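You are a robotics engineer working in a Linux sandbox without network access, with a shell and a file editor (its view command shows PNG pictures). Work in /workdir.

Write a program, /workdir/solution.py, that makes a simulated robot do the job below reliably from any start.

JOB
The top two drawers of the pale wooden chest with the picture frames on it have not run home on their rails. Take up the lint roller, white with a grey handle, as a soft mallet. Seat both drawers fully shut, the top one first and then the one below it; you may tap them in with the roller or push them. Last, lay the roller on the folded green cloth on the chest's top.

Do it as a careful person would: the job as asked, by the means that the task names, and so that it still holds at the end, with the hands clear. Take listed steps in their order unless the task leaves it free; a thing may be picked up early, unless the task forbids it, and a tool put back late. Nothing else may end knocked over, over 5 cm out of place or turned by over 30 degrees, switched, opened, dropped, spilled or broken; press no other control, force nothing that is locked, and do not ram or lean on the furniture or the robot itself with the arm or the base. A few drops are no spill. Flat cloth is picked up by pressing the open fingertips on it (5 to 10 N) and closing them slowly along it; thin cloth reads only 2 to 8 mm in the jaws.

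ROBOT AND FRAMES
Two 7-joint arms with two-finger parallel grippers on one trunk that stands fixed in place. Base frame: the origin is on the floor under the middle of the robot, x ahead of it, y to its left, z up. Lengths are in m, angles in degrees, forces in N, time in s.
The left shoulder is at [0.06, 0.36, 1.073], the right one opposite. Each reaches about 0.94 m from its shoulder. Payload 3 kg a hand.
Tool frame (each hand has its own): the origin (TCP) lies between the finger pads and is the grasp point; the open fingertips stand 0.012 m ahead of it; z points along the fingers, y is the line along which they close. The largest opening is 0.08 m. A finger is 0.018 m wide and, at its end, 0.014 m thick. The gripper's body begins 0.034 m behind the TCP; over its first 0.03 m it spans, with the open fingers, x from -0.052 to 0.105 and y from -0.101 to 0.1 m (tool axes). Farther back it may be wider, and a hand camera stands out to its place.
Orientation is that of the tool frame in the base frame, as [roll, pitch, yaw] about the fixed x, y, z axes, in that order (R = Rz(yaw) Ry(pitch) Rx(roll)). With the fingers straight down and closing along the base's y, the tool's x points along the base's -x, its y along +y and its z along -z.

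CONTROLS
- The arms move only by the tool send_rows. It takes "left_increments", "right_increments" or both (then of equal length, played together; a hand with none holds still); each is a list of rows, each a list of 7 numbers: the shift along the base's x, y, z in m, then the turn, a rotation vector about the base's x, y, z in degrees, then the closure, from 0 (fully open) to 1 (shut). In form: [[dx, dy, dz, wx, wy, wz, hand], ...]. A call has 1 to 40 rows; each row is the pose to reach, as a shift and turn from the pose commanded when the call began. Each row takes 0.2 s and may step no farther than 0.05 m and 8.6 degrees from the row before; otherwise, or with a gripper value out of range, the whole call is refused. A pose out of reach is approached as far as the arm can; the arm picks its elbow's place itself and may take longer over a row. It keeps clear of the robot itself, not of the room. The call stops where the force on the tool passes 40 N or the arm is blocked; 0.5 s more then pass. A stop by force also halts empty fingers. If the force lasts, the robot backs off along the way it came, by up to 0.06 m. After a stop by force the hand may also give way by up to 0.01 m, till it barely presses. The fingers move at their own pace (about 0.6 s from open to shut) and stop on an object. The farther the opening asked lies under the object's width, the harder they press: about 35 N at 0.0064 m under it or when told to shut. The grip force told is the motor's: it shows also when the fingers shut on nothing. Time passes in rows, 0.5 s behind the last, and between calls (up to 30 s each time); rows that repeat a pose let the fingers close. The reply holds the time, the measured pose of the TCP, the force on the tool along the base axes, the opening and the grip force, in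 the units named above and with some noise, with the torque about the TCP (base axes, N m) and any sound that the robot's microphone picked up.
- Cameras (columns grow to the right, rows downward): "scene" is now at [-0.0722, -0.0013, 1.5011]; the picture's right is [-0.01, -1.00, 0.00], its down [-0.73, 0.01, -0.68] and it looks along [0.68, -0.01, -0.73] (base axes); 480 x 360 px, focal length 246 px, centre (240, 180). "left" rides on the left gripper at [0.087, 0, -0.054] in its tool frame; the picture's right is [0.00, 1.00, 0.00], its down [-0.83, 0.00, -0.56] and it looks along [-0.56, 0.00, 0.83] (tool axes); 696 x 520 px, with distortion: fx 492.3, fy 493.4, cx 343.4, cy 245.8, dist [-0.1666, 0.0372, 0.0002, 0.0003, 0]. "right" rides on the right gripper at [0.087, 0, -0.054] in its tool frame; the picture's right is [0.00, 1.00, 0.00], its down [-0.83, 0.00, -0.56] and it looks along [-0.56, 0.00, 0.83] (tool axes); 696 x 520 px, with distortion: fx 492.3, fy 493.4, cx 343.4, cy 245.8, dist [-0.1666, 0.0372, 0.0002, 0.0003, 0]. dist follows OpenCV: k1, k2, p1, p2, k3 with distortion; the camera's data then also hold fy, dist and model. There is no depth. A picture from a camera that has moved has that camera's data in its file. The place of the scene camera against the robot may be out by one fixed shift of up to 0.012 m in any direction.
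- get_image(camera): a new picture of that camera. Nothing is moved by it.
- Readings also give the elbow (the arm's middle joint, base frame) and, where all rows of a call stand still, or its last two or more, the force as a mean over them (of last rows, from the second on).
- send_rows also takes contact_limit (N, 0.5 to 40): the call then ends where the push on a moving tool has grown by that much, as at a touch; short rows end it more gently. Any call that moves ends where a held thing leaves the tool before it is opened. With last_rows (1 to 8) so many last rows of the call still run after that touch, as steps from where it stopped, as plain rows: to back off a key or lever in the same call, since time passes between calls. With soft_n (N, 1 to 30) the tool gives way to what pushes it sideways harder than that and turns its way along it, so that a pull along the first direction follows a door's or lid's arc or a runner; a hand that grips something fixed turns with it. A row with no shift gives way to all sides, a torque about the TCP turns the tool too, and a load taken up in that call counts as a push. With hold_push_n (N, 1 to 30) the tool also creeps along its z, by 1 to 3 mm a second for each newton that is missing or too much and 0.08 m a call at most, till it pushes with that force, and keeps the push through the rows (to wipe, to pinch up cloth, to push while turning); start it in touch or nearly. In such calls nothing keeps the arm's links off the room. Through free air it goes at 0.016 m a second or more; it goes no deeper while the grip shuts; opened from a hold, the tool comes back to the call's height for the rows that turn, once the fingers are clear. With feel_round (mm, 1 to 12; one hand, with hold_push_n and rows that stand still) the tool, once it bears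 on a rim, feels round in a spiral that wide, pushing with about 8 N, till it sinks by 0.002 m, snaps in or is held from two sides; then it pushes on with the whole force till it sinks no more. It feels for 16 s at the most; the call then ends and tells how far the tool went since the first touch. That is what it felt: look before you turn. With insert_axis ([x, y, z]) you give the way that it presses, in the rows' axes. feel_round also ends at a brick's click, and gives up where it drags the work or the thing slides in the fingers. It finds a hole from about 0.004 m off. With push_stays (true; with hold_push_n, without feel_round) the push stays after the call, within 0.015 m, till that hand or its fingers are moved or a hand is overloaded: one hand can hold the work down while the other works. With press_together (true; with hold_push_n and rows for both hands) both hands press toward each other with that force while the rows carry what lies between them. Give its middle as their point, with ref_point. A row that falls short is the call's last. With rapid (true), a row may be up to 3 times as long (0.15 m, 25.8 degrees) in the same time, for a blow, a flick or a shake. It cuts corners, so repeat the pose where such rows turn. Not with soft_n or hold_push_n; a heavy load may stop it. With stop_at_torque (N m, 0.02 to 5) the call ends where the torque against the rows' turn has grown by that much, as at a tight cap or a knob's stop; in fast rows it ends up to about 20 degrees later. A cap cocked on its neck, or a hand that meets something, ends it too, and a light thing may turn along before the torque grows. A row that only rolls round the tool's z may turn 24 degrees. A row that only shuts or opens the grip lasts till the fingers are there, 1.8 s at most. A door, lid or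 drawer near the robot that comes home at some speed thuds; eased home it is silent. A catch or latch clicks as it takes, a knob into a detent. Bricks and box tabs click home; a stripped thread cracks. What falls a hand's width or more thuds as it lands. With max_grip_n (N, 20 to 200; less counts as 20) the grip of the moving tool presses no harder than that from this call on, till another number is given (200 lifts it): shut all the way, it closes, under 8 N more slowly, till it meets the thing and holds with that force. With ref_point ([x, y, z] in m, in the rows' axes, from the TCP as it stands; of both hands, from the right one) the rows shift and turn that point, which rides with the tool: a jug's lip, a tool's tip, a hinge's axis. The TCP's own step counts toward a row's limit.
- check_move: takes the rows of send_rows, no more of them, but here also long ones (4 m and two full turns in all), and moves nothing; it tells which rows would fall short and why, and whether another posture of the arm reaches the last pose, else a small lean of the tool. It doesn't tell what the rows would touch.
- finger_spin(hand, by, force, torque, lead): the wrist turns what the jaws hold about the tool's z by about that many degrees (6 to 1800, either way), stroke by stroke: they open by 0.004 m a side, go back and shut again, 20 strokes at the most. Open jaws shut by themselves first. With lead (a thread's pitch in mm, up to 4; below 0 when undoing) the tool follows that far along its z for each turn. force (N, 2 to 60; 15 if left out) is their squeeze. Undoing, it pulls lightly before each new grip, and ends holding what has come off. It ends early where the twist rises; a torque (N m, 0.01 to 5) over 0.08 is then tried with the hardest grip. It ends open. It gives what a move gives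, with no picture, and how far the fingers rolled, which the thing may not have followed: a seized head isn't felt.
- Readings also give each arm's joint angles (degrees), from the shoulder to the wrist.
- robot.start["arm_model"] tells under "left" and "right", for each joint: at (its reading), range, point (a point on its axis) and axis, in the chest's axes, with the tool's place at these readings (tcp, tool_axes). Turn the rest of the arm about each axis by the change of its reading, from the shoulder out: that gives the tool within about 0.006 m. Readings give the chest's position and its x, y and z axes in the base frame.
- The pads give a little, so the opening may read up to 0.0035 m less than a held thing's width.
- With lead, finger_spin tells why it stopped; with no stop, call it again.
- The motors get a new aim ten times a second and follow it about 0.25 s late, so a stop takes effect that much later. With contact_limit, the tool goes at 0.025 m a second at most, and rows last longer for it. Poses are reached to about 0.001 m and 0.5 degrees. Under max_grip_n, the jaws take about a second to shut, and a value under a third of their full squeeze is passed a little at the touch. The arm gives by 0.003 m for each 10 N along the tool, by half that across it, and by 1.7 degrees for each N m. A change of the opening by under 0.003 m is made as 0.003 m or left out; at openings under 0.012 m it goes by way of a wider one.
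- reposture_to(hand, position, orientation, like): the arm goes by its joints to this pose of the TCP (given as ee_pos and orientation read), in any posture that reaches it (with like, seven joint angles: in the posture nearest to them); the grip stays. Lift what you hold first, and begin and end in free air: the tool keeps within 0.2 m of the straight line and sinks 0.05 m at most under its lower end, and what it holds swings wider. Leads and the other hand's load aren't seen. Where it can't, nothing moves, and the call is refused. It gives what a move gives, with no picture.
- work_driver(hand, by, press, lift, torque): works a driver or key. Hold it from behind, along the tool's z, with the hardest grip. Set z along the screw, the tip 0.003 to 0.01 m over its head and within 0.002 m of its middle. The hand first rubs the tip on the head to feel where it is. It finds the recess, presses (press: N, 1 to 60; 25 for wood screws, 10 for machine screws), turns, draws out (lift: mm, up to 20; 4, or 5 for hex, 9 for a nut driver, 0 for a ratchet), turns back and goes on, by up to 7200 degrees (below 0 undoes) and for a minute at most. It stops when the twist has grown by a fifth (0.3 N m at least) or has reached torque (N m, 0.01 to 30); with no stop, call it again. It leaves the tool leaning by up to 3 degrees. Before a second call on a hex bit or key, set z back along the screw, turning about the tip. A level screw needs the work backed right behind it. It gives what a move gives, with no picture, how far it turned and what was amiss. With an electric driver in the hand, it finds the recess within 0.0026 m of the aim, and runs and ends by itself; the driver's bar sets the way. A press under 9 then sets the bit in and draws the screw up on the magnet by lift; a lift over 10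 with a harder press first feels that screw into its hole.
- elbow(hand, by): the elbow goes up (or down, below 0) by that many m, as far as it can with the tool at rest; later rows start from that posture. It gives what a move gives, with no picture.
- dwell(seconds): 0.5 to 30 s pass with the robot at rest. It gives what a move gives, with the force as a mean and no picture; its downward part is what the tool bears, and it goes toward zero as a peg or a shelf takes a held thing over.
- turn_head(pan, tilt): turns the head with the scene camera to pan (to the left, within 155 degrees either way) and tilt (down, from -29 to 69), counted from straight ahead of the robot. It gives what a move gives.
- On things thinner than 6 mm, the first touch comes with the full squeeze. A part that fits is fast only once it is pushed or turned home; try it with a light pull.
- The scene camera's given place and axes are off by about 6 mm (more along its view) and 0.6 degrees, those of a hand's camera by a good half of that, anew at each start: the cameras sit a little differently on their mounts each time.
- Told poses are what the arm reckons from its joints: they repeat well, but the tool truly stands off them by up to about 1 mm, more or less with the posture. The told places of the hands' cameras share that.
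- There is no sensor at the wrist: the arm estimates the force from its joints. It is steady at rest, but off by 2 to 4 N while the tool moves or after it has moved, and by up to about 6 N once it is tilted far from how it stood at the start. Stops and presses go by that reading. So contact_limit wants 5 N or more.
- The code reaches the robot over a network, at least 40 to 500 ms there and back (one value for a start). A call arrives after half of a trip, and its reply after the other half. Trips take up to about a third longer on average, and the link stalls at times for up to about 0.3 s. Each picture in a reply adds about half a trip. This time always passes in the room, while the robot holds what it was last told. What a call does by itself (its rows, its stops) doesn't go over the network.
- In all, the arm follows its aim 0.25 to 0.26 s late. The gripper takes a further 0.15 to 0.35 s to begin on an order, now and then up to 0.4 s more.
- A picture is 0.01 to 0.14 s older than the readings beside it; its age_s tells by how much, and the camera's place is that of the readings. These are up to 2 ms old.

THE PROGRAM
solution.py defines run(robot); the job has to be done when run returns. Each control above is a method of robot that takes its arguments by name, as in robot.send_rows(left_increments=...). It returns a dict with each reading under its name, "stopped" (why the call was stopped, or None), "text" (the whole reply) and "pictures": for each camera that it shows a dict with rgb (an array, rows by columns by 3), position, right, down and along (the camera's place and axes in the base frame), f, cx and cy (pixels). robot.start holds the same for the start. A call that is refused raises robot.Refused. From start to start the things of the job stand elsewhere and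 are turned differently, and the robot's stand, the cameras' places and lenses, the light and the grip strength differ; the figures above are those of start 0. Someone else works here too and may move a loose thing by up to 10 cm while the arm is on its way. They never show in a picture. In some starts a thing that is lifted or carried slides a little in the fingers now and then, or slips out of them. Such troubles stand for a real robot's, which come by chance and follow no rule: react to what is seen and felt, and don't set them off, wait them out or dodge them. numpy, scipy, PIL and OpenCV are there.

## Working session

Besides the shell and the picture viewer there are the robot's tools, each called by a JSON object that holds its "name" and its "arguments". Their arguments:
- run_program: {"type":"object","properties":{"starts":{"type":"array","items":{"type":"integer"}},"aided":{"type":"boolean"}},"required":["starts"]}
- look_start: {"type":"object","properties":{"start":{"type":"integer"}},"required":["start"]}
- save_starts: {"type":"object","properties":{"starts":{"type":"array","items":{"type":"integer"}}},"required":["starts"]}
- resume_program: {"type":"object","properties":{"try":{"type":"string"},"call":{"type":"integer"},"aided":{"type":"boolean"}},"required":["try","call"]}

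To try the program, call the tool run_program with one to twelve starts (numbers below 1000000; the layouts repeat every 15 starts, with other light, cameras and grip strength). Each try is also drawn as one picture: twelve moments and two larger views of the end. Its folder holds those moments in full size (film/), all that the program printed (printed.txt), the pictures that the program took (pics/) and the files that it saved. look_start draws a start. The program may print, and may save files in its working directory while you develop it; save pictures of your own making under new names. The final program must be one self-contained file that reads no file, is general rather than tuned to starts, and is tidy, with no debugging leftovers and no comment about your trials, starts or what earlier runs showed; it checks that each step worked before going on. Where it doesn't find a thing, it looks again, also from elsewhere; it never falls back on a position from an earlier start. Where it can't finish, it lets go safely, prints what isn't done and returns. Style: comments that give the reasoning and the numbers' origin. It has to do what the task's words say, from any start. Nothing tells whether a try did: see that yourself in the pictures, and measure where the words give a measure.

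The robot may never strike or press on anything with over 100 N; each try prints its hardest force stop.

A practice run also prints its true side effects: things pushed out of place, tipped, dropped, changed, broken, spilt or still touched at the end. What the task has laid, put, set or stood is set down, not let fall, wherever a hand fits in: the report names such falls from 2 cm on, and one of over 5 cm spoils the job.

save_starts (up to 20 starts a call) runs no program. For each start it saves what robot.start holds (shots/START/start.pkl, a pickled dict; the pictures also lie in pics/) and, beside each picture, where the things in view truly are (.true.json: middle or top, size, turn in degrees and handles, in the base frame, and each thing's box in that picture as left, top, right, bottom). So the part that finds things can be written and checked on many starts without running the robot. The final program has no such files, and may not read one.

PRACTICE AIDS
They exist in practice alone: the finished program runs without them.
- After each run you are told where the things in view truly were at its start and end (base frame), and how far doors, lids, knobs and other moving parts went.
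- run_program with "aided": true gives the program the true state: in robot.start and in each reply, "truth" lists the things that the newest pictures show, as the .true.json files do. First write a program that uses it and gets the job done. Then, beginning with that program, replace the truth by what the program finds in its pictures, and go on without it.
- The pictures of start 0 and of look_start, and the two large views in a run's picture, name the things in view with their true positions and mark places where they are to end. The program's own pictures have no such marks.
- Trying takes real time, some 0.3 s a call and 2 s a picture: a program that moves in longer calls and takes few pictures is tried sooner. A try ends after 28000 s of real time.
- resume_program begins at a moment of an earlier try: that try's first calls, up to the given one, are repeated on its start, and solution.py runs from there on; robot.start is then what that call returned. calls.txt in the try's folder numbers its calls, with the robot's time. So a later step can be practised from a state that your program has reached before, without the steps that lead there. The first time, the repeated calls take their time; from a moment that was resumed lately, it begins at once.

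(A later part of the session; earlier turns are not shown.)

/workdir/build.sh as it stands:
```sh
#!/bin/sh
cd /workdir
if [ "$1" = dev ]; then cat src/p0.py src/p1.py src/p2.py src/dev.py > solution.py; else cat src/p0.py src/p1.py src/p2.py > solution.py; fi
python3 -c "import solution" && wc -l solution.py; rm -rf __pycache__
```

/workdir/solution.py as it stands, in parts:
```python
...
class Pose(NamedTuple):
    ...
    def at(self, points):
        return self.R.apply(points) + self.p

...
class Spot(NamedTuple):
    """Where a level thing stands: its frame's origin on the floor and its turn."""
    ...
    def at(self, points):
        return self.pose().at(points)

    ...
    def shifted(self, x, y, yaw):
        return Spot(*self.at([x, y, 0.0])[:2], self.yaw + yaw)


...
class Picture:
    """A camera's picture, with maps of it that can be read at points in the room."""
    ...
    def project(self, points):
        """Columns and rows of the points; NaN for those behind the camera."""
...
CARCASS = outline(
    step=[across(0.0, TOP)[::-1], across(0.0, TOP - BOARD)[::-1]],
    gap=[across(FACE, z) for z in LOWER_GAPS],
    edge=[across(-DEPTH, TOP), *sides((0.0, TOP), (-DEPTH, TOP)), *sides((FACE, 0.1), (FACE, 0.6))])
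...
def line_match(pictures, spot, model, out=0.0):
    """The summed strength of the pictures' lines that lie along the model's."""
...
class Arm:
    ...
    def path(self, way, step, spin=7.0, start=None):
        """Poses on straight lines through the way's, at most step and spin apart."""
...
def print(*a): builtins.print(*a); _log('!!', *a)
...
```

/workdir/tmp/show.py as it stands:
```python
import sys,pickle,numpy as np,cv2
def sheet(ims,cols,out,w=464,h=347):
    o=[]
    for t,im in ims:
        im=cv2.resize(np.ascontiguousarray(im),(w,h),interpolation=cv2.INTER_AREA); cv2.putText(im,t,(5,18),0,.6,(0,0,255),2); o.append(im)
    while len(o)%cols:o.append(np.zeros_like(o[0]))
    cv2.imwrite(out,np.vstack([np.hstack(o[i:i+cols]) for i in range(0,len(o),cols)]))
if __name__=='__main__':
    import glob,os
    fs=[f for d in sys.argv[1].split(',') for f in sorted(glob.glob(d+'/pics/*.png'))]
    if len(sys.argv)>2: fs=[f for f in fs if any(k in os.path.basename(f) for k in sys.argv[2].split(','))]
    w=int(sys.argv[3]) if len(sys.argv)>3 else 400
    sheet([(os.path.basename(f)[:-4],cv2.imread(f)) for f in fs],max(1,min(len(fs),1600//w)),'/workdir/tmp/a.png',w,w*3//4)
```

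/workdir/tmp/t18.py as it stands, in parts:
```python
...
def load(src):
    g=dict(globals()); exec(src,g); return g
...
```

```bash
cd /workdir && cat src/p1.py
```

```text
# --------------------------------------------------------------------------- pictures

# A colour is told by its chroma, the logarithms of red and of blue over green, which shade
# leaves alone. These are medians over pictures in different light; each scatters by about 0.06.
TINTS = {"wood": (0.155, -0.32), "grey": (0.01, -0.02), "blue": (-0.23, 0.03),
         "pink": (0.28, -0.19), "green": (-0.45, -0.55)}


class Picture:
    """A camera's picture, with maps of it that can be read at points in the room."""

    def __init__(self, data, cast=0.0):
        self.data, self.cast = data, cast
        self.eye = np.array(data["position"], float)
        self.axes = np.array([data["right"], data["down"], data["along"]], float)
        log = np.log(cv2.GaussianBlur(np.float32(data["rgb"]), (0, 0), 0.8) + 10.0)   # 10 damps noise
        self.light = log.mean(axis=2)
        self.chroma = log[..., ::2] - log[..., 1:2]

    def project(self, points):
        """Columns and rows of the points; NaN for those behind the camera."""
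        d = self.data
        x, y, z = np.moveaxis((points - self.eye) @ self.axes.T, -1, 0)
        z = np.where(z > 0.005, z, np.nan)
        x, y = x / z, y / z
        r2 = np.minimum(x * x + y * y, 3.0)     # far outside, the lens model would fold back
        k1, k2, _, _, k3 = d.get("dist", np.zeros(5))   # the tangential part is under 0.5 px
        bend = 1.0 + r2 * (k1 + r2 * (k2 + r2 * k3))
        return d["f"] * bend * x + d["cx"], d.get("fy", d["f"]) * bend * y + d["cy"]

    def read(self, image, points, unseen=0.0):
        """Values of a map of this picture at the points."""
        col, row = self.project(points)
        return map_coordinates(image, np.nan_to_num([row, col], nan=-1.0), order=1, cval=unseen)

    def measure_cast(self, chest):
        """Takes the colour cast from the chest's top, if enough of that is in view."""
        top = on_top(chest, 0.01) + TOP * UP
        chroma = np.array([self.read(self.chroma[..., i], top, np.nan) for i in (0, 1)]).T
        chroma = chroma[np.isfinite(chroma[:, 0])]
        if len(chroma) > len(top) / 4:
            # What lies on the wood is colder than it, so take the warmer half. Only about half
            # of the wood's shift is a cast; the rest is saturation, which leaves grey alone.
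            warmer = chroma[np.argsort(chroma[:, 0] - chroma[:, 1])[len(chroma) // 2:]]
            self.cast = (np.median(warmer, axis=0) - TINTS["wood"]) / 2

    @cached_property
    def tints(self):
        """For each tint, a map of how surely (0 to 1) it is the one nearest to a pixel."""
        centres = np.float32(np.array(list(TINTS.values())) + self.cast)
        distances = ((self.chroma - centres[:, None, None]) ** 2).sum(axis=-1)
        return dict(zip(TINTS, softmax(-distances / 0.015, axis=0)))

    @cached_property
    def lines(self):
        return line_maps(self.light, 0.03)


def line_maps(light, faint):
    """Maps of three kinds of lines, as complex numbers: a normal's angle and a strength up to 1.

    "step" points to the brighter side. "edge" (a step either way) and "gap" (a thin dark
    line) hold twice the angle, so that both of their sides agree. Grain and clutter point
    everywhere and average out. A slope of `faint` a pixel is where noise ends.
    """
    def slope(image):
        return np.nan_to_num(np.gradient(image, axis=1) + 1j * np.gradient(image, axis=0))

    def capped(field):
        return field / np.sqrt(np.abs(field) ** 2 + faint ** 2)

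    first = slope(light)
    maps = {"step": capped(first), "edge": capped(first) ** 2, "gap": capped(slope(first))}
    return {kind: np.complex64(gaussian_filter(field, 0.8)) for kind, field in maps.items()}


def agreement(kind, field, direction):
    """How well a line map fits lines in this direction (a step is brighter a quarter turn on)."""
    normal = 1j * np.exp(1j * np.angle(direction))
    return (field * np.complex64(normal if kind == "step" else normal ** 2).conj()).real


# --------------------------------------------------------------------------- the chest

def outline(**kinds):
    """A model: for each kind of line, points 0.025 m apart on its lines and their directions."""
    model = {}
    for kind, lines in kinds.items():
        points, directions = [], []
        for a, b in np.array(lines, float):
            count = round(np.linalg.norm(b - a) / 0.025)
            points += [a + (b - a) * (i + 0.5) / count for i in range(count)]
            directions += [unit(b - a)] * count
        model[kind] = np.array(points), np.array(directions)
    return model


def across(y, z):
    return (-HALF_WIDTH, y, z), (HALF_WIDTH, y, z)


def sides(start, end):
    return [((x, *start), (x, *end)) for x in (-HALF_WIDTH, HALF_WIDTH)]


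# The light top ends at the dark inside of the drawer. The upper edge of a drawer's front is
# dark as well, and ends at its light face.
CARCASS = outline(
    step=[across(0.0, TOP)[::-1], across(0.0, TOP - BOARD)[::-1]],
    gap=[across(FACE, z) for z in LOWER_GAPS],
    edge=[across(-DEPTH, TOP), *sides((0.0, TOP), (-DEPTH, TOP)), *sides((FACE, 0.1), (FACE, 0.6))])
FRONTS = [outline(step=[across(FACE, high)], edge=sides((FACE, low), (FACE, high)))
          for low, high in DRAWERS.values()]
TRAVEL = np.arange(-0.006, 0.1, 0.001)  # how far out a drawer is looked for


def line_match(pictures, spot, model, out=0.0):
    """The summed strength of the pictures' lines that lie along the model's."""
    total = 0.0
    for kind, (points, directions) in model.items():
        points = points + [0.0, out, 0.0]
        ends = spot.at(points), spot.at(points + 0.002 * directions)
        for picture in pictures:
            cols, rows = picture.project(np.array(ends))
            # Rows grow downward, which mirrors the picture against the plan: hence the minus.
            direction = -np.nan_to_num(cols[1] - cols[0] + 1j * (rows[1] - rows[0]))
            total += agreement(kind, picture.read(picture.lines[kind], ends[0]), direction).sum()
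    return total


def chest_guesses(pictures, cloth):
    """The best few places for a chest that has the cloth on its top, out of all turns.

    Each level line of the model is compared with the pictures as projected onto its own
    height, so moving the chest only shifts these maps against each other.
    """
    cell, half = 0.008, 80              # 80 cells reach from the origin to any corner
    span = cell * np.arange(-2 * half, 2 * half)
    xs, ys = np.meshgrid(cloth.x + span, cloth.y + span)
    origins = np.stack([xs, ys, 0 * xs], axis=-1)[half:-half, half:-half]
    # A cell is about a 70th of the distance; finer detail than that would only alias.
    soft = [cv2.GaussianBlur(p.light, (0, 0), p.data["f"] / 250) for p in pictures]

    @cache
    def maps(z):
        plane = np.stack([xs, ys, 0 * xs + z], axis=-1)
        views = [line_maps(p.read(light, plane, np.nan), 0.06) for p, light in zip(pictures, soft)]
        return {kind: sum(view[kind] for view in views) for kind in views[0]}

    def match(model, yaw):
        total = 0.0
        for kind, parts in model.items():
            for point, (dx, dy, dz) in zip(*(turn(yaw).apply(part) for part in parts)):
                if abs(dz) < 0.5:
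                    col, row = half + np.rint(point[:2] / cell).astype(int)
                    window = maps(round(point[2], 3))[kind][row:row + 2 * half, col:col + 2 * half]
                    total = total + agreement(kind, window, dx + 1j * dy)
        return total

    peaks = []
    for yaw in np.arange(0.0, 360.0, 2.0):
        shifts = np.rint(np.outer(TRAVEL[::8], turn(yaw).apply([0, -1, 0])[1::-1]) / cell).astype(int)
        fronts = sum(match(front, yaw) for front in FRONTS)
        total = match(CARCASS, yaw) + np.max([np.roll(fronts, s, axis=(0, 1)) for s in shifts], axis=0)
        x, y, _ = np.moveaxis((cloth.pose().p - origins) @ turn(yaw).as_matrix(), -1, 0)
        holds_cloth = (np.abs(x) < HALF_WIDTH - 0.04) & (np.abs(y + DEPTH / 2) < DEPTH / 2 - 0.04)
        # Seen edge-on, all lines of the front would fit a single upright in the room.
        faces_robot = -origins @ turn(yaw).apply([0, 1, 0]) > 0.15
        total[~(holds_cloth & faces_robot)] = -np.inf
        best = np.unravel_index(total.argmax(), total.shape)
        peaks.append((total[best], Spot(*origins[best][:2], yaw)))
    return [spot for _, spot in sorted(peaks, reverse=True)[:4]]


def fit_chest(pictures, guess):
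    """How well the chest's lines match near the guess, and its place there."""
    def score(spot, outs):
        return line_match(pictures, spot, CARCASS) + sum(
            line_match(pictures, spot, front, out) for front, out in zip(FRONTS, outs))

    # The lines are thin and have parallel neighbours, so a climb alone would stick: first try
    # all shifts across the front, then all travels of the drawers, then all shifts along it.
    spot = max((guess.shifted(0.0, y, yaw) for y in np.arange(-0.03, 0.03, 0.002) for yaw in (-1, 0, 1)),
               key=lambda spot: line_match(pictures, spot, CARCASS))
    outs = [max(TRAVEL, key=lambda out: line_match(pictures, spot, front, out)) for front in FRONTS]
    spot = max((spot.shifted(x, 0.0, 0.0) for x in np.arange(-0.09, 0.09, 0.002)),
               key=lambda spot: score(spot, outs))
    best, match = climb(lambda k: score(Spot(*k[:3]), k[3:]), [*spot, *outs], [0.003, 0.003, 0.5, 0.003, 0.003])
    return match, Spot(*best[:3])


def brightening(picture, chest, y, z):
    """How much brighter the picture gets outward over a line across the chest's front.

    Plain brightness places an edge without bias, and the median ignores an arm in the way.
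    """
    line = block((-0.28, 0.28), y, z, 0.01)
    inner, outer = (np.exp(picture.read(picture.light, chest.at(line + [0.0, by, 0.0]))) for by in (-0.002, 0.002))
    return np.median(outer - inner)


def sighted(picture, chest):
    """The chest, shifted onto the top's lower front edge as this one camera sees it.

    Drawers that are measured against that are free of the error in the camera's mounting.
    """
    return min((chest.shifted(0.0, y, yaw) for y in np.arange(-0.02, 0.02, 0.0005) for yaw in np.arange(-1, 1.01, 0.1)),
               key=lambda spot: brightening(picture, spot, 0.0, TOP - BOARD))


def drawer_out(picture, chest, name):
    """How far the drawer stands out, by the upper edge of its face; good to about 2 mm."""
    return max(TRAVEL, key=lambda out: brightening(picture, chest, FACE + out, DRAWERS[name][1]))


# --------------------------------------------------------------------------- the loose things

def rims(width, height, offsets):
    """Points on the outlines of a level rectangle that is grown by each of the offsets."""
    square = block((-1, 1), (-1, 1), 0, 0.34)
    square = square[np.abs(square).max(axis=1) == 1]
    return np.vstack([square * [width / 2 + by, height / 2 + by, 0.0] for by in offsets])


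def frame_marks(name):
    width, height, _, border = FRAMES[name]
    upright = Pose(TOP * UP, tilt(90.0 - FRAME_LEAN, 0.0))
    inside, edge, outside = (
        upright.at(rims(width, height, border * np.array(offsets)) + [0.0, height / 2, 0.0])
        for offsets in ((-1.2, -1.8), (-0.2, -0.7), (0.3, 1.0)))
    if name == "beige":                 # its border is like the wood, but its picture is white
        return [("grey", 1.0, inside), ("grey", -1.0, edge), ("wood", -0.5, inside), ("blue", -0.5, inside)]
    return [(name, 1.0, edge), (name, -1.0, outside)]


def roller_marks(height):
    head, handle = (0.02, 0.1), (-0.095, -0.015)
    beside = [block(xs, side * y, height, 0.02) for xs, y in ((head, 0.042), (handle, 0.027))
              for side in (-1, 1)]
    return [("grey", 0.5, block(head, (-0.016, 0.016), height, 0.02)),
            ("grey", 0.5, block(handle, 0.0, height, 0.02)),
            ("grey", -1.0, np.vstack([*beside, [(-0.125, 0.0, height), (0.135, 0.0, height)]]))]


# Marks say which tint is wanted (weight > 0) or unwanted at which points of a thing's frame.
# A perfect match in one picture scores 1; what is hidden or out of view scores 0.
# The cloth's sides are green too, so from any side its green is centred on its mid height.
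CLOTH_INSIDE, CLOTH_OUTSIDE = (rims(CLOTH_SIDE, CLOTH_SIDE, offsets) + (TOP + CLOTH_TOP) / 2 * UP
                               for offsets in ((-0.004, -0.015, -0.04), (0.008, 0.02, 0.04)))
CLOTH_MARKS = [("green", 1.0, CLOTH_INSIDE), ("wood", -0.5, CLOTH_INSIDE), ("green", -1.0, CLOTH_OUTSIDE)]


def tint_match(pictures, marks, origins, yaw):
    """The marks' score at each of the origins, summed over the pictures."""
    return sum(weight * p.read(p.tints[tint], origins[:, None] + turn(yaw).apply(points)).mean(axis=1)
               for tint, weight, points in marks for p in pictures)


def scan(pictures, marks, origins, yaws):
    """The spot where the marks fit best, and its score."""
    scores = np.array([tint_match(pictures, marks, origins, yaw) for yaw in yaws])
    i, j = np.unravel_index(scores.argmax(), scores.shape)
    best, score = climb(lambda k: tint_match(pictures, marks, np.array([[*k[:2], 0.0]]), k[2])[0],
                        [*origins[j, :2], yaws[i]], [0.008, 0.008, 6.0])
    return Spot(*best), score


def on_top(chest, step):
    return chest.at(block((-HALF_WIDTH, HALF_WIDTH), (-DEPTH, 0.0), 0.0, step))


def find_cloth(pictures, origins):
    cloth, score = scan(pictures, CLOTH_MARKS, origins, range(0, 90, 30))
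    return cloth if score > 0.5 else None


def find_frames(pictures, chest):
    """The frames in view, each by the middle of its lower front edge. They face into the room."""
    yaws = chest.yaw + np.arange(90, 271, 20)
    found = {name: scan(pictures, frame_marks(name), on_top(chest, 0.015), yaws) for name in FRAMES}
    # A frame scores about 0.4 or more in each of three pictures; other pale things stay under 0.5 in all.
    return {name: spot for name, (spot, score) in found.items() if score > 0.5}


def silhouette(picture, roller):
    """The mask of the pixels that the roller covers at this pose."""
    xs, widths = np.array(PROFILE).T[:, :, None]
    heights = np.where(widths < HEAD_RADIUS, np.minimum(widths, HANDLE_HEIGHT / 2), widths)
    around = np.linspace(0.0, 2 * np.pi, 24, endpoint=False)
    points = np.stack(np.broadcast_arrays(xs, widths * np.cos(around), heights * np.sin(around)), axis=-1)
    rings = np.stack(picture.project(points @ roller.R.as_matrix().T + roller.p), axis=-1)
    mask = np.zeros(picture.light.shape, np.uint8)
    for pair in np.concatenate([rings[:-1], rings[1:]], axis=1):
        if np.abs(pair).max() < 4000:   # else it lies beside or behind the camera
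            cv2.fillConvexPoly(mask, cv2.convexHull(np.int32(pair * 16)), 1, shift=4)
    return mask


def fit_outline(picture, pose_of, guesses, steps):
    """The values for which the roller's pose fits best, and the share of its outline that shows.

    The map is the grey less its own blur. So only the contrast at the outline counts, and
    grey things behind the roller cannot draw it toward them.
    """
    def sharp(image):                   # the blur spans about 4 mm on the roller
        return image - cv2.GaussianBlur(image, (0, 0), 0.004 * picture.data["f"] / distance)

    def score(values):
        mask = silhouette(picture, pose_of(*values))
        return cv2.mean(contrast, mask)[0] * cv2.countNonZero(mask)

    distance = np.linalg.norm(pose_of(*guesses[0]).p - picture.eye)
    contrast = sharp(picture.tints["grey"])
    best = max(guesses, key=score)
    for _ in range(2):                  # the second climb mends a simplex that collapsed early
        best, match = climb(score, best, steps)
    mask = np.float32(silhouette(picture, pose_of(*best)))
    return best, match / max((mask * sharp(mask)).sum(), 1.0)


def fit_roller(picture, guess):
    """The lying roller's pose near the guess, and the share of its outline that shows there."""
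    def lying(*spot):
        return Spot(*spot).pose(guess.p[2])

    spot, share = fit_outline(picture, lying, [(*guess.p[:2], guess.yaw)], [0.004, 0.004, 2.0])
    return lying(*spot), share


def fit_droop(picture, waist, yaw):
    """How far the head of the roller that is held there hangs down, and the share that shows."""
    def held(droop, slide, rise, far):  # rise and far take up the errors of the camera
        R = turn(yaw) * tilt(0.0, -droop)
        return Pose(waist + far * unit(waist - picture.eye) + R.apply([slide - WAIST, 0.0, rise]), R)

    # The hand's body stops the roller about 15 degrees up or 55 down, and the head 0.023 m back.
    guesses = list(product(range(-15, 56, 4), (-0.015, 0.0, 0.015), np.linspace(-0.015, 0.015, 5), (0.0, 0.025)))
    (droop, *_), share = fit_outline(picture, held, guesses, [2.0, 0.003, 0.003, 0.015])
    return droop, share


def handle_width(picture):
    """How many columns the handle fills in the picture of the hand that holds it."""
    return np.count_nonzero(np.median(picture.tints["grey"], axis=0) > 0.5)


def over_cloth(cloth, point, margin=0.0):
    return np.abs(cloth.local(point)[:2]).max() < CLOTH_SIDE / 2 - margin


def find_roller(picture, chest, cloth):
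    """The pose of the roller on the chest's top, or on the cloth if its head lies over that."""
    guess, score = scan([picture], roller_marks(TOP + HEAD_RADIUS), on_top(chest, 0.01), range(0, 360, 10))
    roller = guess.pose(TOP + HEAD_RADIUS)
    if over_cloth(cloth, roller.at(HEAD)):      # then it is higher, and nearer along the same ray
        ray = picture.eye - roller.p
        roller = roller.moved(ray / ray[2] * (CLOTH_TOP - TOP))
    roller, share = fit_roller(picture, roller)
    # The roller scores near 1 and shows over half of its outline; other grey things show less.
    return roller if score > 0.6 and share > 0.35 else None
```

```bash
cd /workdir && ls runs/027_start343; cat runs/027_start343/printed.txt; cut -c1-260 runs/027_start343/log.txt | tail -90
```

```text
calls.txt
film
film.png
log.txt
pics
pics.pkl
printed.txt
solution.py
Stopped, because the top drawer does not go home. Not done: shutting the top drawer, shutting the second drawer, laying the roller on the cloth.
   layings [10, -0.0230, 0.0000] 458 6.19
   layings [-10, -0.0230, 0.0000] 480 7.00
   plan_grasp -> [(0, -0.023, 0), 0] 4.4s
     r t88.6 n15  p [0.4201, -0.5443, 1.1354] e [0, 0, 0] F [1.4, 1.3, 1.0] gap 0.0519 q7 -44.1 rot 0 elb [-0.05, -0.48, 1.35] 
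     pic 18 right
   fit_roller -> [P([0.44, -0.529, 1.046],41), 0.6784] 0.1s
     r t94.3 n24 8.0 p [0.4223, -0.5437, 1.0458] e [-1, 0, 0] F [-0.3, 0.1, 0.3] gap 0.0519 q7 -43.4 rot 0 elb [-0.04, -0.48, 1.36] 
     pic 19 right
   fit_roller -> [P([0.44, -0.528, 1.046],40), 0.3397] 0.1s
     r t96.6 n6  p [0.422, -0.5433, 1.0459] e [0, 0, 0] F [-0.1, -0.1, -0.3] gap 0.0233 q7 -43.3 rot 0 elb [-0.04, -0.48, 1.36] 
     r t99.0 n9  p [0.4232, -0.544, 1.136] e [0, 0, 0] F [1.7, 1.9, -1.4] gap 0.0233 q7 -43.8 rot 0 elb [-0.05, -0.48, 1.36] 
> inspect
     r t103.4 n15  p [0.4582, -0.1605, 1.1491] e [-1, 0, -1] F [1.2, 1.2, -0.9] gap 0.0233 q7 28.5 rot 0 elb [0.04, -0.39, 1.4] 
     r t105.9 n6  p [0.4593, -0.159, 0.9863] e [0, 1, 1] F [1.7, 1.5, -0.1] gap 0.0233 q7 28.1 rot 0 elb [0.08, -0.36, 1.4] 
     pic 20 right
   handle_width -> 268 0.1s
     pic 21 left
   fit_droop -> [-2.0609, 0.4213] 0.4s
   drawer_out top -> 0.0040 0.0s
> line_up top
     r t109.8 n12  p [0.5388, -0.2181, 0.9841] e [0, -1, -1] F [1.1, 1.3, -1.5] gap 0.0233 q7 100.4 rot 0 elb [0.13, -0.34, 1.39] 
     pic 22 right
   handle_width -> 269 0.1s
> push top
     r t117.7 n32 30.0 p [0.5388, -0.2759, 0.9863] e [0, 9, 1] F [1.4, 21.2, -1.7] gap 0.0233 q7 94.8 rot 0 elb [0.12, -0.35, 1.39] 
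     r t119.1 n4  p [0.5389, -0.191, 0.9852] e [0, 0, 0] F [1.4, 0.0, -1.0] gap 0.0233 q7 103.8 rot 0 elb [0.14, -0.33, 1.39] 
> inspect
     r t122.3 n13  p [0.4591, -0.1603, 0.9853] e [0, 0, 0] F [2.3, 1.1, -1.5] gap 0.0231 q7 27.9 rot 0 elb [0.09, -0.36, 1.4] 
     pic 23 right
   handle_width -> 273 0.0s
     pic 24 left
   fit_droop -> [-0.6061, 0.4199] 0.4s
   drawer_out top -> 0.0970 0.0s
   drawer_out top -> 0.0970 0.0s
> line_up top
     r t126.3 n12  p [0.539, -0.1505, 0.985] e [0, -1, 0] F [0.3, 1.4, -0.4] gap 0.0231 q7 108.3 rot 1 elb [0.15, -0.32, 1.39] 
     pic 25 right
   handle_width -> 273 0.0s
> push top
     r t135.8 n37 32.0 p [0.5387, -0.2764, 0.986] e [0, 34, 1] F [0.9, 5.5, -0.3] gap 0.0231 q7 97.0 rot 1 elb [0.12, -0.35, 1.39] stopped in row 24 (right hand): the force on the tool change
     r t137.0 n3  p [0.5392, -0.192, 0.9834] e [0, -1, -2] F [2.3, 1.7, -0.6] gap 0.0231 q7 104.8 rot 0 elb [0.14, -0.33, 1.39] 
> inspect
     r t140.0 n12  p [0.4584, -0.1602, 0.9856] e [0, 0, 1] F [0.8, 1.3, -0.7] gap 0.0231 q7 27.7 rot 0 elb [0.08, -0.35, 1.4] 
     pic 26 right
   handle_width -> 285 0.1s
     pic 27 left
   fit_droop -> [2.5630, 0.4253] 0.4s
   drawer_out top -> 0.0970 0.0s
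   drawer_out top -> 0.0970 0.0s
> line_up top
     r t144.2 n13  p [0.5396, -0.1494, 0.9851] e [1, 0, 0] F [0.3, 0.8, -0.3] gap 0.0229 q7 112.2 rot 0 elb [0.15, -0.32, 1.39] 
     pic 28 right
   handle_width -> 300 0.1s
> push top
     r t153.4 n38 34.0 p [0.5384, -0.2764, 0.9854] e [-1, 35, 0] F [-0.3, 4.6, -1.2] gap 0.0229 q7 99.4 rot 0 elb [0.12, -0.35, 1.39] stopped in row 23 (right hand): the force on the tool change
     r t154.6 n3  p [0.5394, -0.1923, 0.9844] e [1, -1, -1] F [0.4, 0.3, -2.1] gap 0.0229 q7 108.1 rot 0 elb [0.14, -0.33, 1.39] 
> inspect
     r t157.8 n12  p [0.4589, -0.1599, 0.985] e [0, 0, 0] F [1.8, 1.9, -0.8] gap 0.0229 q7 27.5 rot 1 elb [0.08, -0.35, 1.4] 
     pic 29 right
   handle_width -> 302 0.1s
     pic 30 left
   fit_droop -> [6.5360, 0.4384] 0.4s
   drawer_out top -> 0.0970 0.0s
   drawer_out top -> 0.0970 0.0s
> line_up top
     r t161.7 n12  p [0.5386, -0.1498, 0.9848] e [0, 0, 0] F [0.4, 1.0, -1.4] gap 0.0229 q7 115.9 rot 0 elb [0.15, -0.32, 1.38] 
     pic 31 right
   handle_width -> 302 0.1s
> push top
     r t171.2 n39 36.0 p [0.539, -0.2769, 0.9859] e [0, 36, 1] F [0.6, 3.7, -1.5] gap 0.0229 q7 103.3 rot 0 elb [0.12, -0.35, 1.39] stopped in row 25 (right hand): the force on the tool change
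     r t172.4 n3  p [0.539, -0.1919, 0.9846] e [0, 0, 0] F [0.9, 1.2, -0.5] gap 0.0229 q7 112.9 rot 0 elb [0.14, -0.33, 1.39] 
> inspect
     r t175.7 n13  p [0.4587, -0.1604, 0.9844] e [0, 0, -1] F [0.9, 1.0, -0.5] gap 0.0229 q7 26.9 rot 0 elb [0.08, -0.35, 1.4] 
     pic 32 right
   handle_width -> 326 0.1s
     pic 33 left
   fit_droop -> [9.6845, 0.4499] 0.4s
   drawer_out top -> 0.0970 0.0s
> park
> withdraw
     r t178.6 n7  p [0.4587, -0.1599, 1.1506] e [0, 0, 1] F [1.6, 0.5, -1.5] gap 0.0229 q7 26.7 rot 0 elb [0.03, -0.37, 1.4] 
   first_in_reach -> [P([0.429, -0.3, 1.15],-160), P([0.464, -0.536, 1.108],-160), P([0.464, -0.536, 1.068],-160), P([0.461, -0.537, 1.061],-160)] 0.0s
     r t183.6 n14  p [0.4638, -0.5356, 1.1075] e [0, 0, 0] F [0.1, 1.4, -0.1] gap 0.0231 q7 -32.1 rot 0 elb [-0.06, -0.46, 1.36] 
     r t186.7 n7 20.0 p [0.4573, -0.5384, 1.0613] e [0, -1, 1] F [0.0, 0.8, -0.5] gap 0.0231 q7 -33.4 rot 0 elb [-0.05, -0.46, 1.36] 
> set_down
     r t189.8 n21 6.0 p [0.4586, -0.5383, 1.0435] e [1, 0, 23] F [1.1, 1.2, 0.7] gap 0.0231 q7 -34.5 rot 0 elb [-0.04, -0.46, 1.36] stopped in row 13 (right hand): the force on the tool change
     r t192.1 n6  p [0.4578, -0.5377, 1.0435] e [-1, 1, 0] F [0.9, 1.0, 0.2] gap 0.0521 q7 -34.4 rot 0 elb [-0.04, -0.46, 1.36] 
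> withdraw
     r t195.1 n12  p [0.3665, -0.4976, 1.2397] e [0, -1, 0] F [-0.4, 0.7, 0.8] gap 0.0521 q7 -26.8 rot 0 elb [-0.16, -0.44, 1.3] 
!! Stopped, because the top drawer does not go home. Not done: shutting the top drawer, shutting the second drawer, laying the roller on the cloth.
```

```bash
cd /workdir && cat tmp/showk.py; python3 tmp/showk.py runs/027_start343 21,24 696; head -30 runs/027_start343/log.txt | cut -c1-220
```

```text
import sys,pickle,numpy as np,cv2
from show import sheet
P=pickle.load(open(sys.argv[1]+'/pics.pkl','rb'))
ks=[int(k) for k in sys.argv[2].split(',')]
w=int(sys.argv[3]) if len(sys.argv)>3 else 530
sheet([(f'{k} {P[k][0]}',P[k][1]['rgb'][...,::-1]) for k in ks],max(1,min(len(ks),1600//w)),'/workdir/tmp/a.png',w,w*3//4)
   find_cloth -> S(0.472,-0.819,49.1) 0.7s
   fit_chest -> [202.7544, S(0.657,-0.423,0.2)] 1.0s
   fit_chest -> [206.6489, S(0.665,-0.424,360.2)] 0.9s
   fit_chest -> [197.6678, S(0.690,-0.424,0.3)] 0.9s
   fit_chest -> [76.8520, S(0.540,-0.415,357.2)] 0.8s
     l t10.2 n12  p [0.6322, -0.0032, 1.3123] e [0, 0, 0] F [0.5, 0.1, 1.1] gap 0.08 q7 -42.0 rot 0 elb [0.24, 0.32, 1.34] 
     r t11.8 n5  p [0.3312, -0.5251, 1.3588] e [-1, 0, 0] F [0.5, -0.5, 1.0] gap 0.08 q7 9.2 rot 0 elb [-0.07, -0.35, 1.37] 
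     pic 0 left
     pic 1 right
   fit_chest -> [135.7691, S(0.659,-0.400,360.1)] 0.7s
> survey
> withdraw
     r t14.4 n1  p [0.3229, -0.5059, 1.3577] e [1, 1, -1] F [1.3, 1.4, -0.1] gap 0.08 q7 9.5 rot 0 elb [-0.08, -0.35, 1.37] 
     pic 2 right
     pic 3 left
     pic 4 scene
   find_cloth -> S(0.442,-0.815,40.4) 0.1s
   fit_roller -> [P([0.419, -0.562, 1.046],95), 0.7390] 0.1s
   find_frames -> {blue:S(0.598,-0.560,582.6), pink:S(0.835,-0.534,554.1), beige:S(0.718,-0.799,628.7)} 1.4s
     pic 5 left
> take
   plan_grasp -> [(10, 0.0885, 0), 8]
     r t22.4 n23  p [0.4103, -0.4752, 1.141] e [-1, 0, 1] F [1.2, 1.2, 0.4] gap 0.08 q7 -91.1 rot 0 elb [-0.04, -0.51, 1.35] 
     pic 6 right
   fit_roller -> [P([0.42, -0.563, 1.046],95), 0.7275] 0.1s
     r t28.1 n24 8.0 p [0.4144, -0.4755, 1.0505] e [1, 0, 0] F [1.4, 1.7, 0.4] gap 0.08 q7 -91.8 rot 0 elb [-0.02, -0.51, 1.35] 
     pic 7 right
   fit_roller -> [P([0.423, -0.565, 1.046],96), 0.3762] 0.2s
     r t30.3 n6  p [0.4151, -0.4759, 1.0506] e [1, 0, 0] F [1.7, 1.4, -0.1] gap 0.051 q7 -91.7 rot 0 elb [-0.02, -0.51, 1.35] 
> shift
```

View /workdir/tmp/a.png

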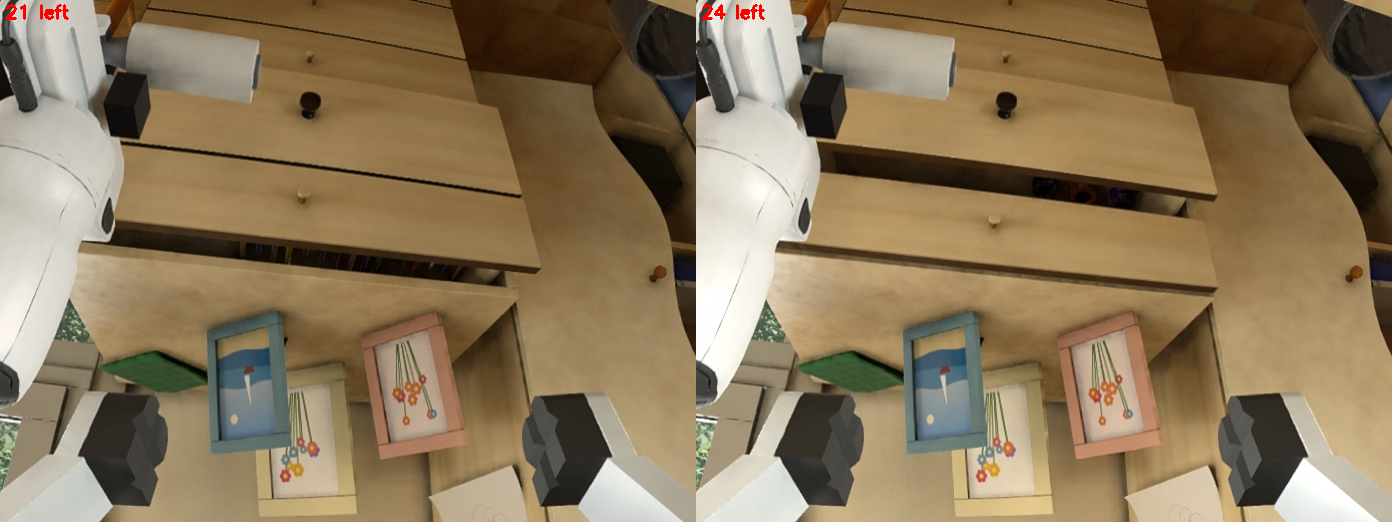

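```bash
cd /workdir && ./build.sh && cp solution.py tmp/sol.py && cat > tmp/t30.py <<'E'
import pickle,numpy as np,cv2,sys
sys.path.insert(0,'/workdir/tmp')
from sol import *
from show import sheet
P=pickle.load(open('/workdir/runs/027_start343/pics.pkl','rb'))
close=[Picture(P[0][1]),Picture(P[1][1])]
g=Spot(0.665,-0.424,360.2)
for y in np.arange(-0.03,0.03,0.002):
    print(f'{y:.3f}',[[round(line_match([c],g.shifted(0,y,yaw),CARCASS)) for c in close] for yaw in (-1,0,1)])
ims=[]
for c in close:
  im=np.ascontiguousarray(c.data['rgb'][...,::-1])
  for spot,col in ((g,(0,255,0)),(Spot(0.659,-0.400,360.1),(0,0,255))):
    for kind,(pts,d) in CARCASS.items():
        for u,v in zip(*c.project(spot.at(pts))):
            if np.isfinite(u): cv2.circle(im,(int(u),int(v)),1,col,-1)
  ims.append(('',im))
sheet(ims,2,'/workdir/tmp/a.png',796,596)
E
python3 tmp/t30.py; grep -h "fit_chest" runs/*/log.txt | wc -l; ls runs | tail -30; grep -n "chest" runs/027_start343/calls.txt | head
```

```text
1102 solution.py
-0.030 [[9, 1], [8, 3], [13, 2]]
-0.028 [[10, 2], [13, 6], [18, 3]]
-0.026 [[9, 1], [16, 7], [20, 5]]
-0.024 [[9, 0], [17, 7], [19, 7]]
-0.022 [[11, 2], [16, 3], [14, 9]]
-0.020 [[11, 3], [13, 3], [9, 10]]
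-0.018 [[8, 3], [7, 3], [6, 6]]
-0.016 [[4, 2], [-1, 2], [5, 3]]
-0.014 [[5, 1], [-2, 1], [4, 2]]
-0.012 [[18, 1], [8, 0], [4, 2]]
-0.010 [[33, 2], [22, -1], [5, 2]]
-0.008 [[38, 2], [27, -1], [10, 1]]
-0.006 [[31, 2], [23, 3], [16, -1]]
-0.004 [[21, 4], [17, 7], [19, -3]]
-0.002 [[14, 9], [15, 6], [17, 5]]
0.000 [[9, 15], [13, 2], [11, 16]]
0.002 [[6, 18], [7, 16], [3, 18]]
0.004 [[2, 18], [0, 32], [-1, 18]]
0.006 [[0, 19], [-5, 21], [-4, 19]]
0.008 [[-1, 18], [-6, 8], [-4, 18]]
0.010 [[0, 13], [-3, 4], [-2, 13]]
0.012 [[6, 8], [2, 4], [0, 8]]
0.014 [[15, 7], [8, 6], [1, 6]]
0.016 [[22, 10], [12, 8], [2, 10]]
0.018 [[24, 11], [15, 9], [4, 9]]
0.020 [[24, 15], [17, 10], [7, 8]]
0.022 [[22, 22], [18, 16], [8, 12]]
0.024 [[16, 21], [16, 23], [6, 18]]
0.026 [[3, 14], [7, 26], [2, 21]]
0.028 [[-9, 0], [-6, 13], [-3, 17]]
305
024_start226
024_start227
024_start228
024_start229
024_start230
024_start231
024_start232
024_start233
025_start302
025_start303
025_start304
025_start305
025_start306
025_start307
025_start308
025_start309
025_start310
025_start311
025_start312
025_start313
026_start306
026_start307
026_start37
026_start38
027_start330
027_start332
027_start334
027_start336
027_start337
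027_start343
```

View /workdir/tmp/a.png

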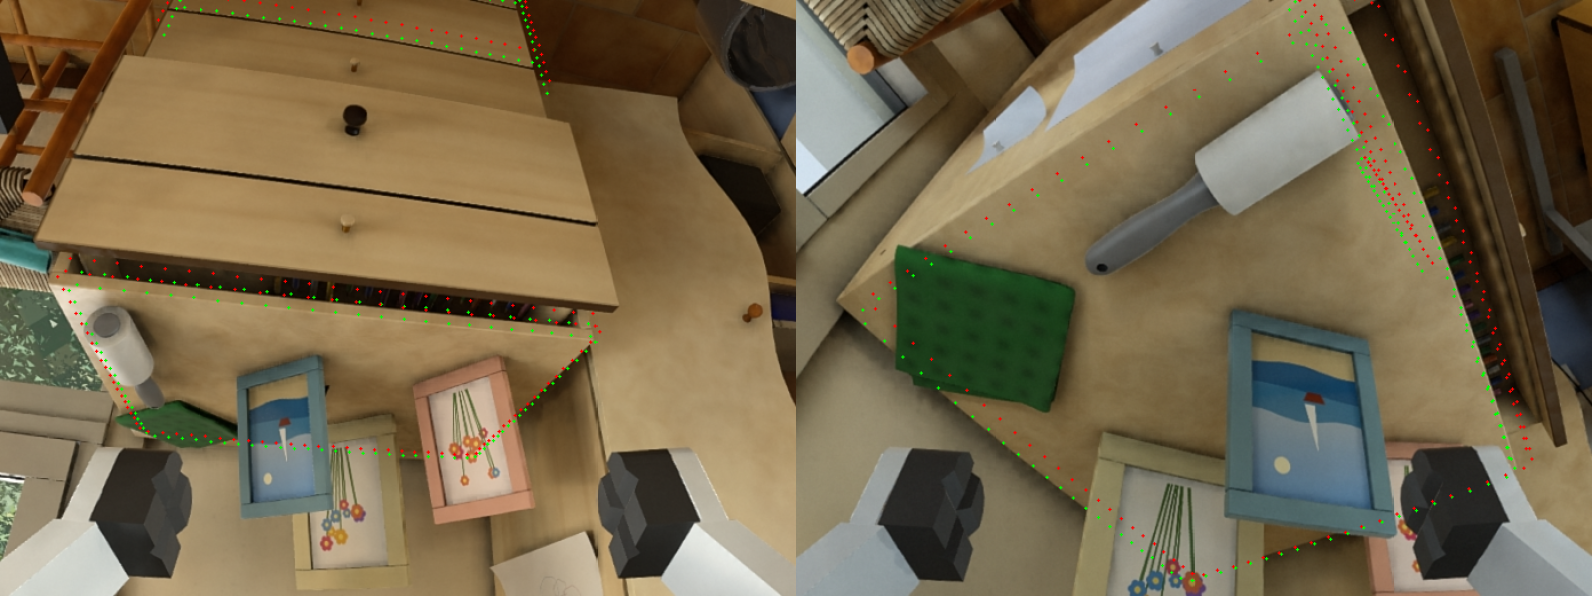

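```bash
cd /workdir && ls runs/025_start313 runs/025_start313/pics | head -40; ls shots | tr '\n' ' '; ls runs | tr '\n' ' '; cat shots/13/pics/*scene*.true.json 2>/dev/null | head -c 1800; ls shots/13 shots/13/pics; ls tmp
```

```text
runs/025_start313:
calls.txt
film
film.png
pics
printed.txt
solution.py

runs/025_start313/pics:
000_left.json
000_left.png
000_right.json
000_right.png
000_scene.json
000_scene.png
006_left.json
006_left.png
007_right.json
007_right.png
011_right.json
011_right.png
012_left.json
012_left.png
013_scene.json
013_scene.png
014_left.json
014_left.png
019_right.json
019_right.png
022_right.json
022_right.png
028_right.json
028_right.png
029_left.json
029_left.png
032_right.json
032_right.png
037_right.json
037_right.png
038_left.json
0 1 10 11 12 13 14 15 16 17 18 19 2 20 21 22 23 24 25 26 27 28 29 3 30 31 32 33 34 35 36 37 4 43 5 58 6 7 8 9 002_start0 003_start0 004_start13 004_start7 005_start16 005_start17 005_start18 005_start19 005_start20 005_start21 005_start23 005_start24 005_start25 005_start26 005_start27 005_start29 007_start0 007_start24 008_start0 008_start24 008_start7 009_start14 009_start17 009_start21 009_start6 009_start7 009_start8 010_start13 010_start17 010_start19 010_start24 011_start31 011_start32 011_start33 011_start34 011_start35 011_start36 011_start37 011_start38 011_start40 011_start41 011_start42 011_start43 012_start105 012_start106 012_start107 012_start108 012_start109 012_start110 012_start111 012_start112 012_start113 012_start114 012_start116 012_start119 013_start113 014_start113 015_start113 016_start113 017_start113 018_start113 019_start113 020_start113 021_start113 022_start121 022_start122 022_start123 022_start125 022_start126 022_start127 022_start128 022_start129 022_start130 022_start132 022_start133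 022_start134 023_start210 023_start211 023_start212 023_start213 023_start214 023_start215 023_start216 023_start217 023_start218 023_start219 023_start220 023_start221 024_start222 024_start223 024_start224 024_start225 024_start226 024_start227 024_start228 024_start229 024_start230 024_start231 024_start232 024_start233 025_start302 025_start303 025_start304 025_start305 025_start306 025_start307 025_start308 025_start309 025_start310 025_start311 025_start312 025_start313 026_start306 026_start307 026_start37 026_start38 027_start330 027_start332 027_start334 027_start336 027_start337 027_start343 {"time_s": 0.0, "things": [{"name": "lint roller", "centre": [0.42, -0.564, 1.046], "size": [0.217, 0.051, 0.051], "yaw": 95.0, "tilt": 0, "foot_top_z": [1.02, 1.071], "handles": [[0.425, -0.62, 1.046]], "box": [194, 107, 233, 138]}, {"name": "top chest drawer", "centre": [0.652, -0.526, 0.944], "handles": [[0.652, -0.343, 0.959]], "moves": "slides", "axis": [0.0, 1.0, 0.0], "now": 0.05, "shut_open": [0.0, 0.36], "box": [110, 103, 206, 177]}, {"name": "fourth chest drawer", "centre": [0.652, -0.52, 0.784], "handles": [[0.652, -0.333, 0.805]], "moves": "slides", "axis": [0.0, 1.0, 0.0], "now": 0.05, "shut_open": [0.0, 0.36], "box": [122, 125, 211, 203]}, {"name": "folded cleaning cloth", "centre": [0.448, -0.822, 1.03], "size": [0.161, 0.168, 0.02], "yaw": 43.0, "tilt": 0, "foot_top_z": [1.019, 1.041], "box": [232, 90, 266, 108]}, {"name": "photo frame", "centre": [0.62, -0.594, 1.109], "size": [0.135, 0.089, 0.178], "yaw": -138.0, "tilt": 0, "foot_top_z": [1.02, 1.198], "box": [167, 67, 205, 111]}, {"name": "colouring pencil", "centre": [0.584, -0.471, 0.931], "size": [0.008, 0.15, 0.007], "yaw": 179.0, "tilt": 0, "foot_top_z": [0.927, 0.934]}, {"name": "colouring pencil",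 "centre": [0.606, -0.467, 0.931], "size": [0.008, 0.127, 0.007], "yaw": -180.0, "tilt": 0, "foot_top_z": [0.927, 0.934]}]}shots/13:
pics
start.pkl

shots/13/pics:
000_left.json
000_left.png
000_left.true.json
000_right.json
000_right.png
000_right.true.json
000_scene.json
000_scene.png
000_scene.true.json
a.png
b.png
cal.py
common.py
elb.py
harness.py
lib.py
log.txt
m_left.png
m_right.png
m_scene.png
mc.py
mont.py
ov.py
ov2.py
ov3.py
ov4.py
p1_024.py
p2_024.py
p2_025.py
p2_both.py
p2_corner.py
proto_head.py
r1.py
r2.py
r3.py
show.py
showk.py
showp.py
sol.py
solution_012.py
solution_024.py
solution_025.py
summ.py
t10.py
t11.py
t12.py
t13.py
t14.py
t15.py
t16.py
t17.py
t18.py
t19.py
t2.py
t20.py
t21.py
t22.py
t3.py
t30.py
t4.py
t5.py
t6.py
t7.py
t8.py
t9.py
t_chest.py
t_col.py
t_col2.py
tr.py
```

```bash
cd /workdir && cat tmp/common.py tmp/t_chest.py; cat tmp/t12.py | head -60; cat runs/025_start313/pics/006_left.json; cat runs/025_start313/calls.txt | head -14
```

```text
import sys,time,pickle,glob; sys.path.insert(0,'/workdir/tmp')
from lib import load
exec(open('/workdir/src/p0.py').read()+open('/workdir/src/p1.py').read())
np.set_printoptions(linewidth=200,suppress=True,precision=3)
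def truechest(T):
    t=T['top chest drawer']; n=unit(np.array(t['axis'])); o=np.array(t['handles'][0])-n*(t['now']+.031); return Spot(o[0],o[1],heading(n)-90)
def spot(t): return Spot(*t['centre'][:2],t['yaw'])
def err(g,t,mod=360): return (*np.round(t.local([g.x,g.y,0])[:2]*1000).astype(int).tolist(),round(float((g.yaw-t.yaw+mod/2)%mod-mod/2),1))
def pmap(f,xs):
    from multiprocessing import Pool
    for r in Pool(2).imap(f,xs):
        if r: print(r,flush=True)
from common import *
def one(s):
    d,T=load(s); tc=truechest(T); P=[Picture(p) for p in d['pictures'].values()]
    t0=time.time(); cl,sc=find_cloth(P,block((.1,1.3),(-1.1,1.1),0,.025)); t1=time.time()
    G=chest_guesses(P,cl); t2=time.time(); F=sorted([fit_chest(P,g) for g in G],key=lambda f:-f[1])
    far=[f for f in F if np.hypot(*err(f[0],tc)[:2])>15]
    return f'{s} {t1-t0:.1f} {t2-t1:.1f} {time.time()-t2:.1f} cloth {err(cl,spot(T["folded cleaning cloth"]),90)} {sc:.2f} g0 {err(G[0],tc)} fit {err(F[0][0],tc)} {F[0][1]:.0f} | next {(err(far[0][0],tc),round(far[0][1])) if far else None}'
if __name__=='__main__': pmap(one,range(*map(int,sys.argv[1:])))
from common import *
import re,os
def job(d):
    if not os.path.exists(d+'/log.txt') or not os.path.exists(d+'/pics.pkl'): return
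    L=open(d+'/log.txt').read(); P=pickle.load(open(d+'/pics.pkl','rb')); o=[]
    for m in re.finditer(r'pic (\d+) left\n(?: +TRUE.*pitch (\S+).*\n)? +fit_droop',L):
        k=int(m[1]); st=P[k][2]; pose=Pose(np.array(st['right_ee_pos']),Rotation.from_euler('xyz',st['right_orientation'],degrees=True)); pic=Picture(P[k][1])
        ray=unit(pose.p-pic.eye)
        def held(droop, slide, rise, far=0.0):
            R = turn(pose.yaw+180) * tilt(0.0, -droop); return Pose(pose.p + far*ray + R.apply([slide - WAIST, 0.0, rise]), R)
        G=list(product(range(-15, 52, 4), np.arange(-0.02, 0.021, 0.01), (-0.01, 0.0, 0.01)))
        v,sh=fit_outline(pic,held,G,[2,.003,.003])
        w,sw=fit_outline(pic,held,[(*g,0) for g in G],[2,.003,.003,.015])
        o.append(f'[{m[2] or ""} {v[0]:.0f}/{sh:.2f} {w[0]:.0f}/{sw:.2f} r{w[2]*1000:.0f} f{w[3]*1000:.0f}]')
    return d[8:]+' '+' '.join(o[:4]) if o else None
pmap(job,sorted(glob.glob('../runs/009*')+glob.glob('../runs/010*')+glob.glob('../runs/011*')+glob.glob('../runs/012*')))
{"position": [0.5981, 0.0915, 1.3304], "right": [0.9821, 0.1883, 0.0011], "down": [0.1043, -0.5483, 0.8298], "along": [0.1568, -0.8148, -0.5581], "f": 492.3, "cx": 343.4, "cy": 245.8, "fy": 493.4, "dist": [-0.1666, 0.0372, 0.0002, 0.0003, 0], "model": "radial", "age_s": 0.036}1 7.3 s check_move
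2 10.3 s send_rows
3 10.4 s check_move
4 12.0 s send_rows
5 12.0 s get_image
6 12.1 s get_image
7 13.4 s check_move
8 14.2 s send_rows
9 14.3 s get_image
10 14.4 s get_image
11 14.5 s get_image
12 16.5 s get_image
13 21.9 s check_move
14 27.3 s send_rows
```

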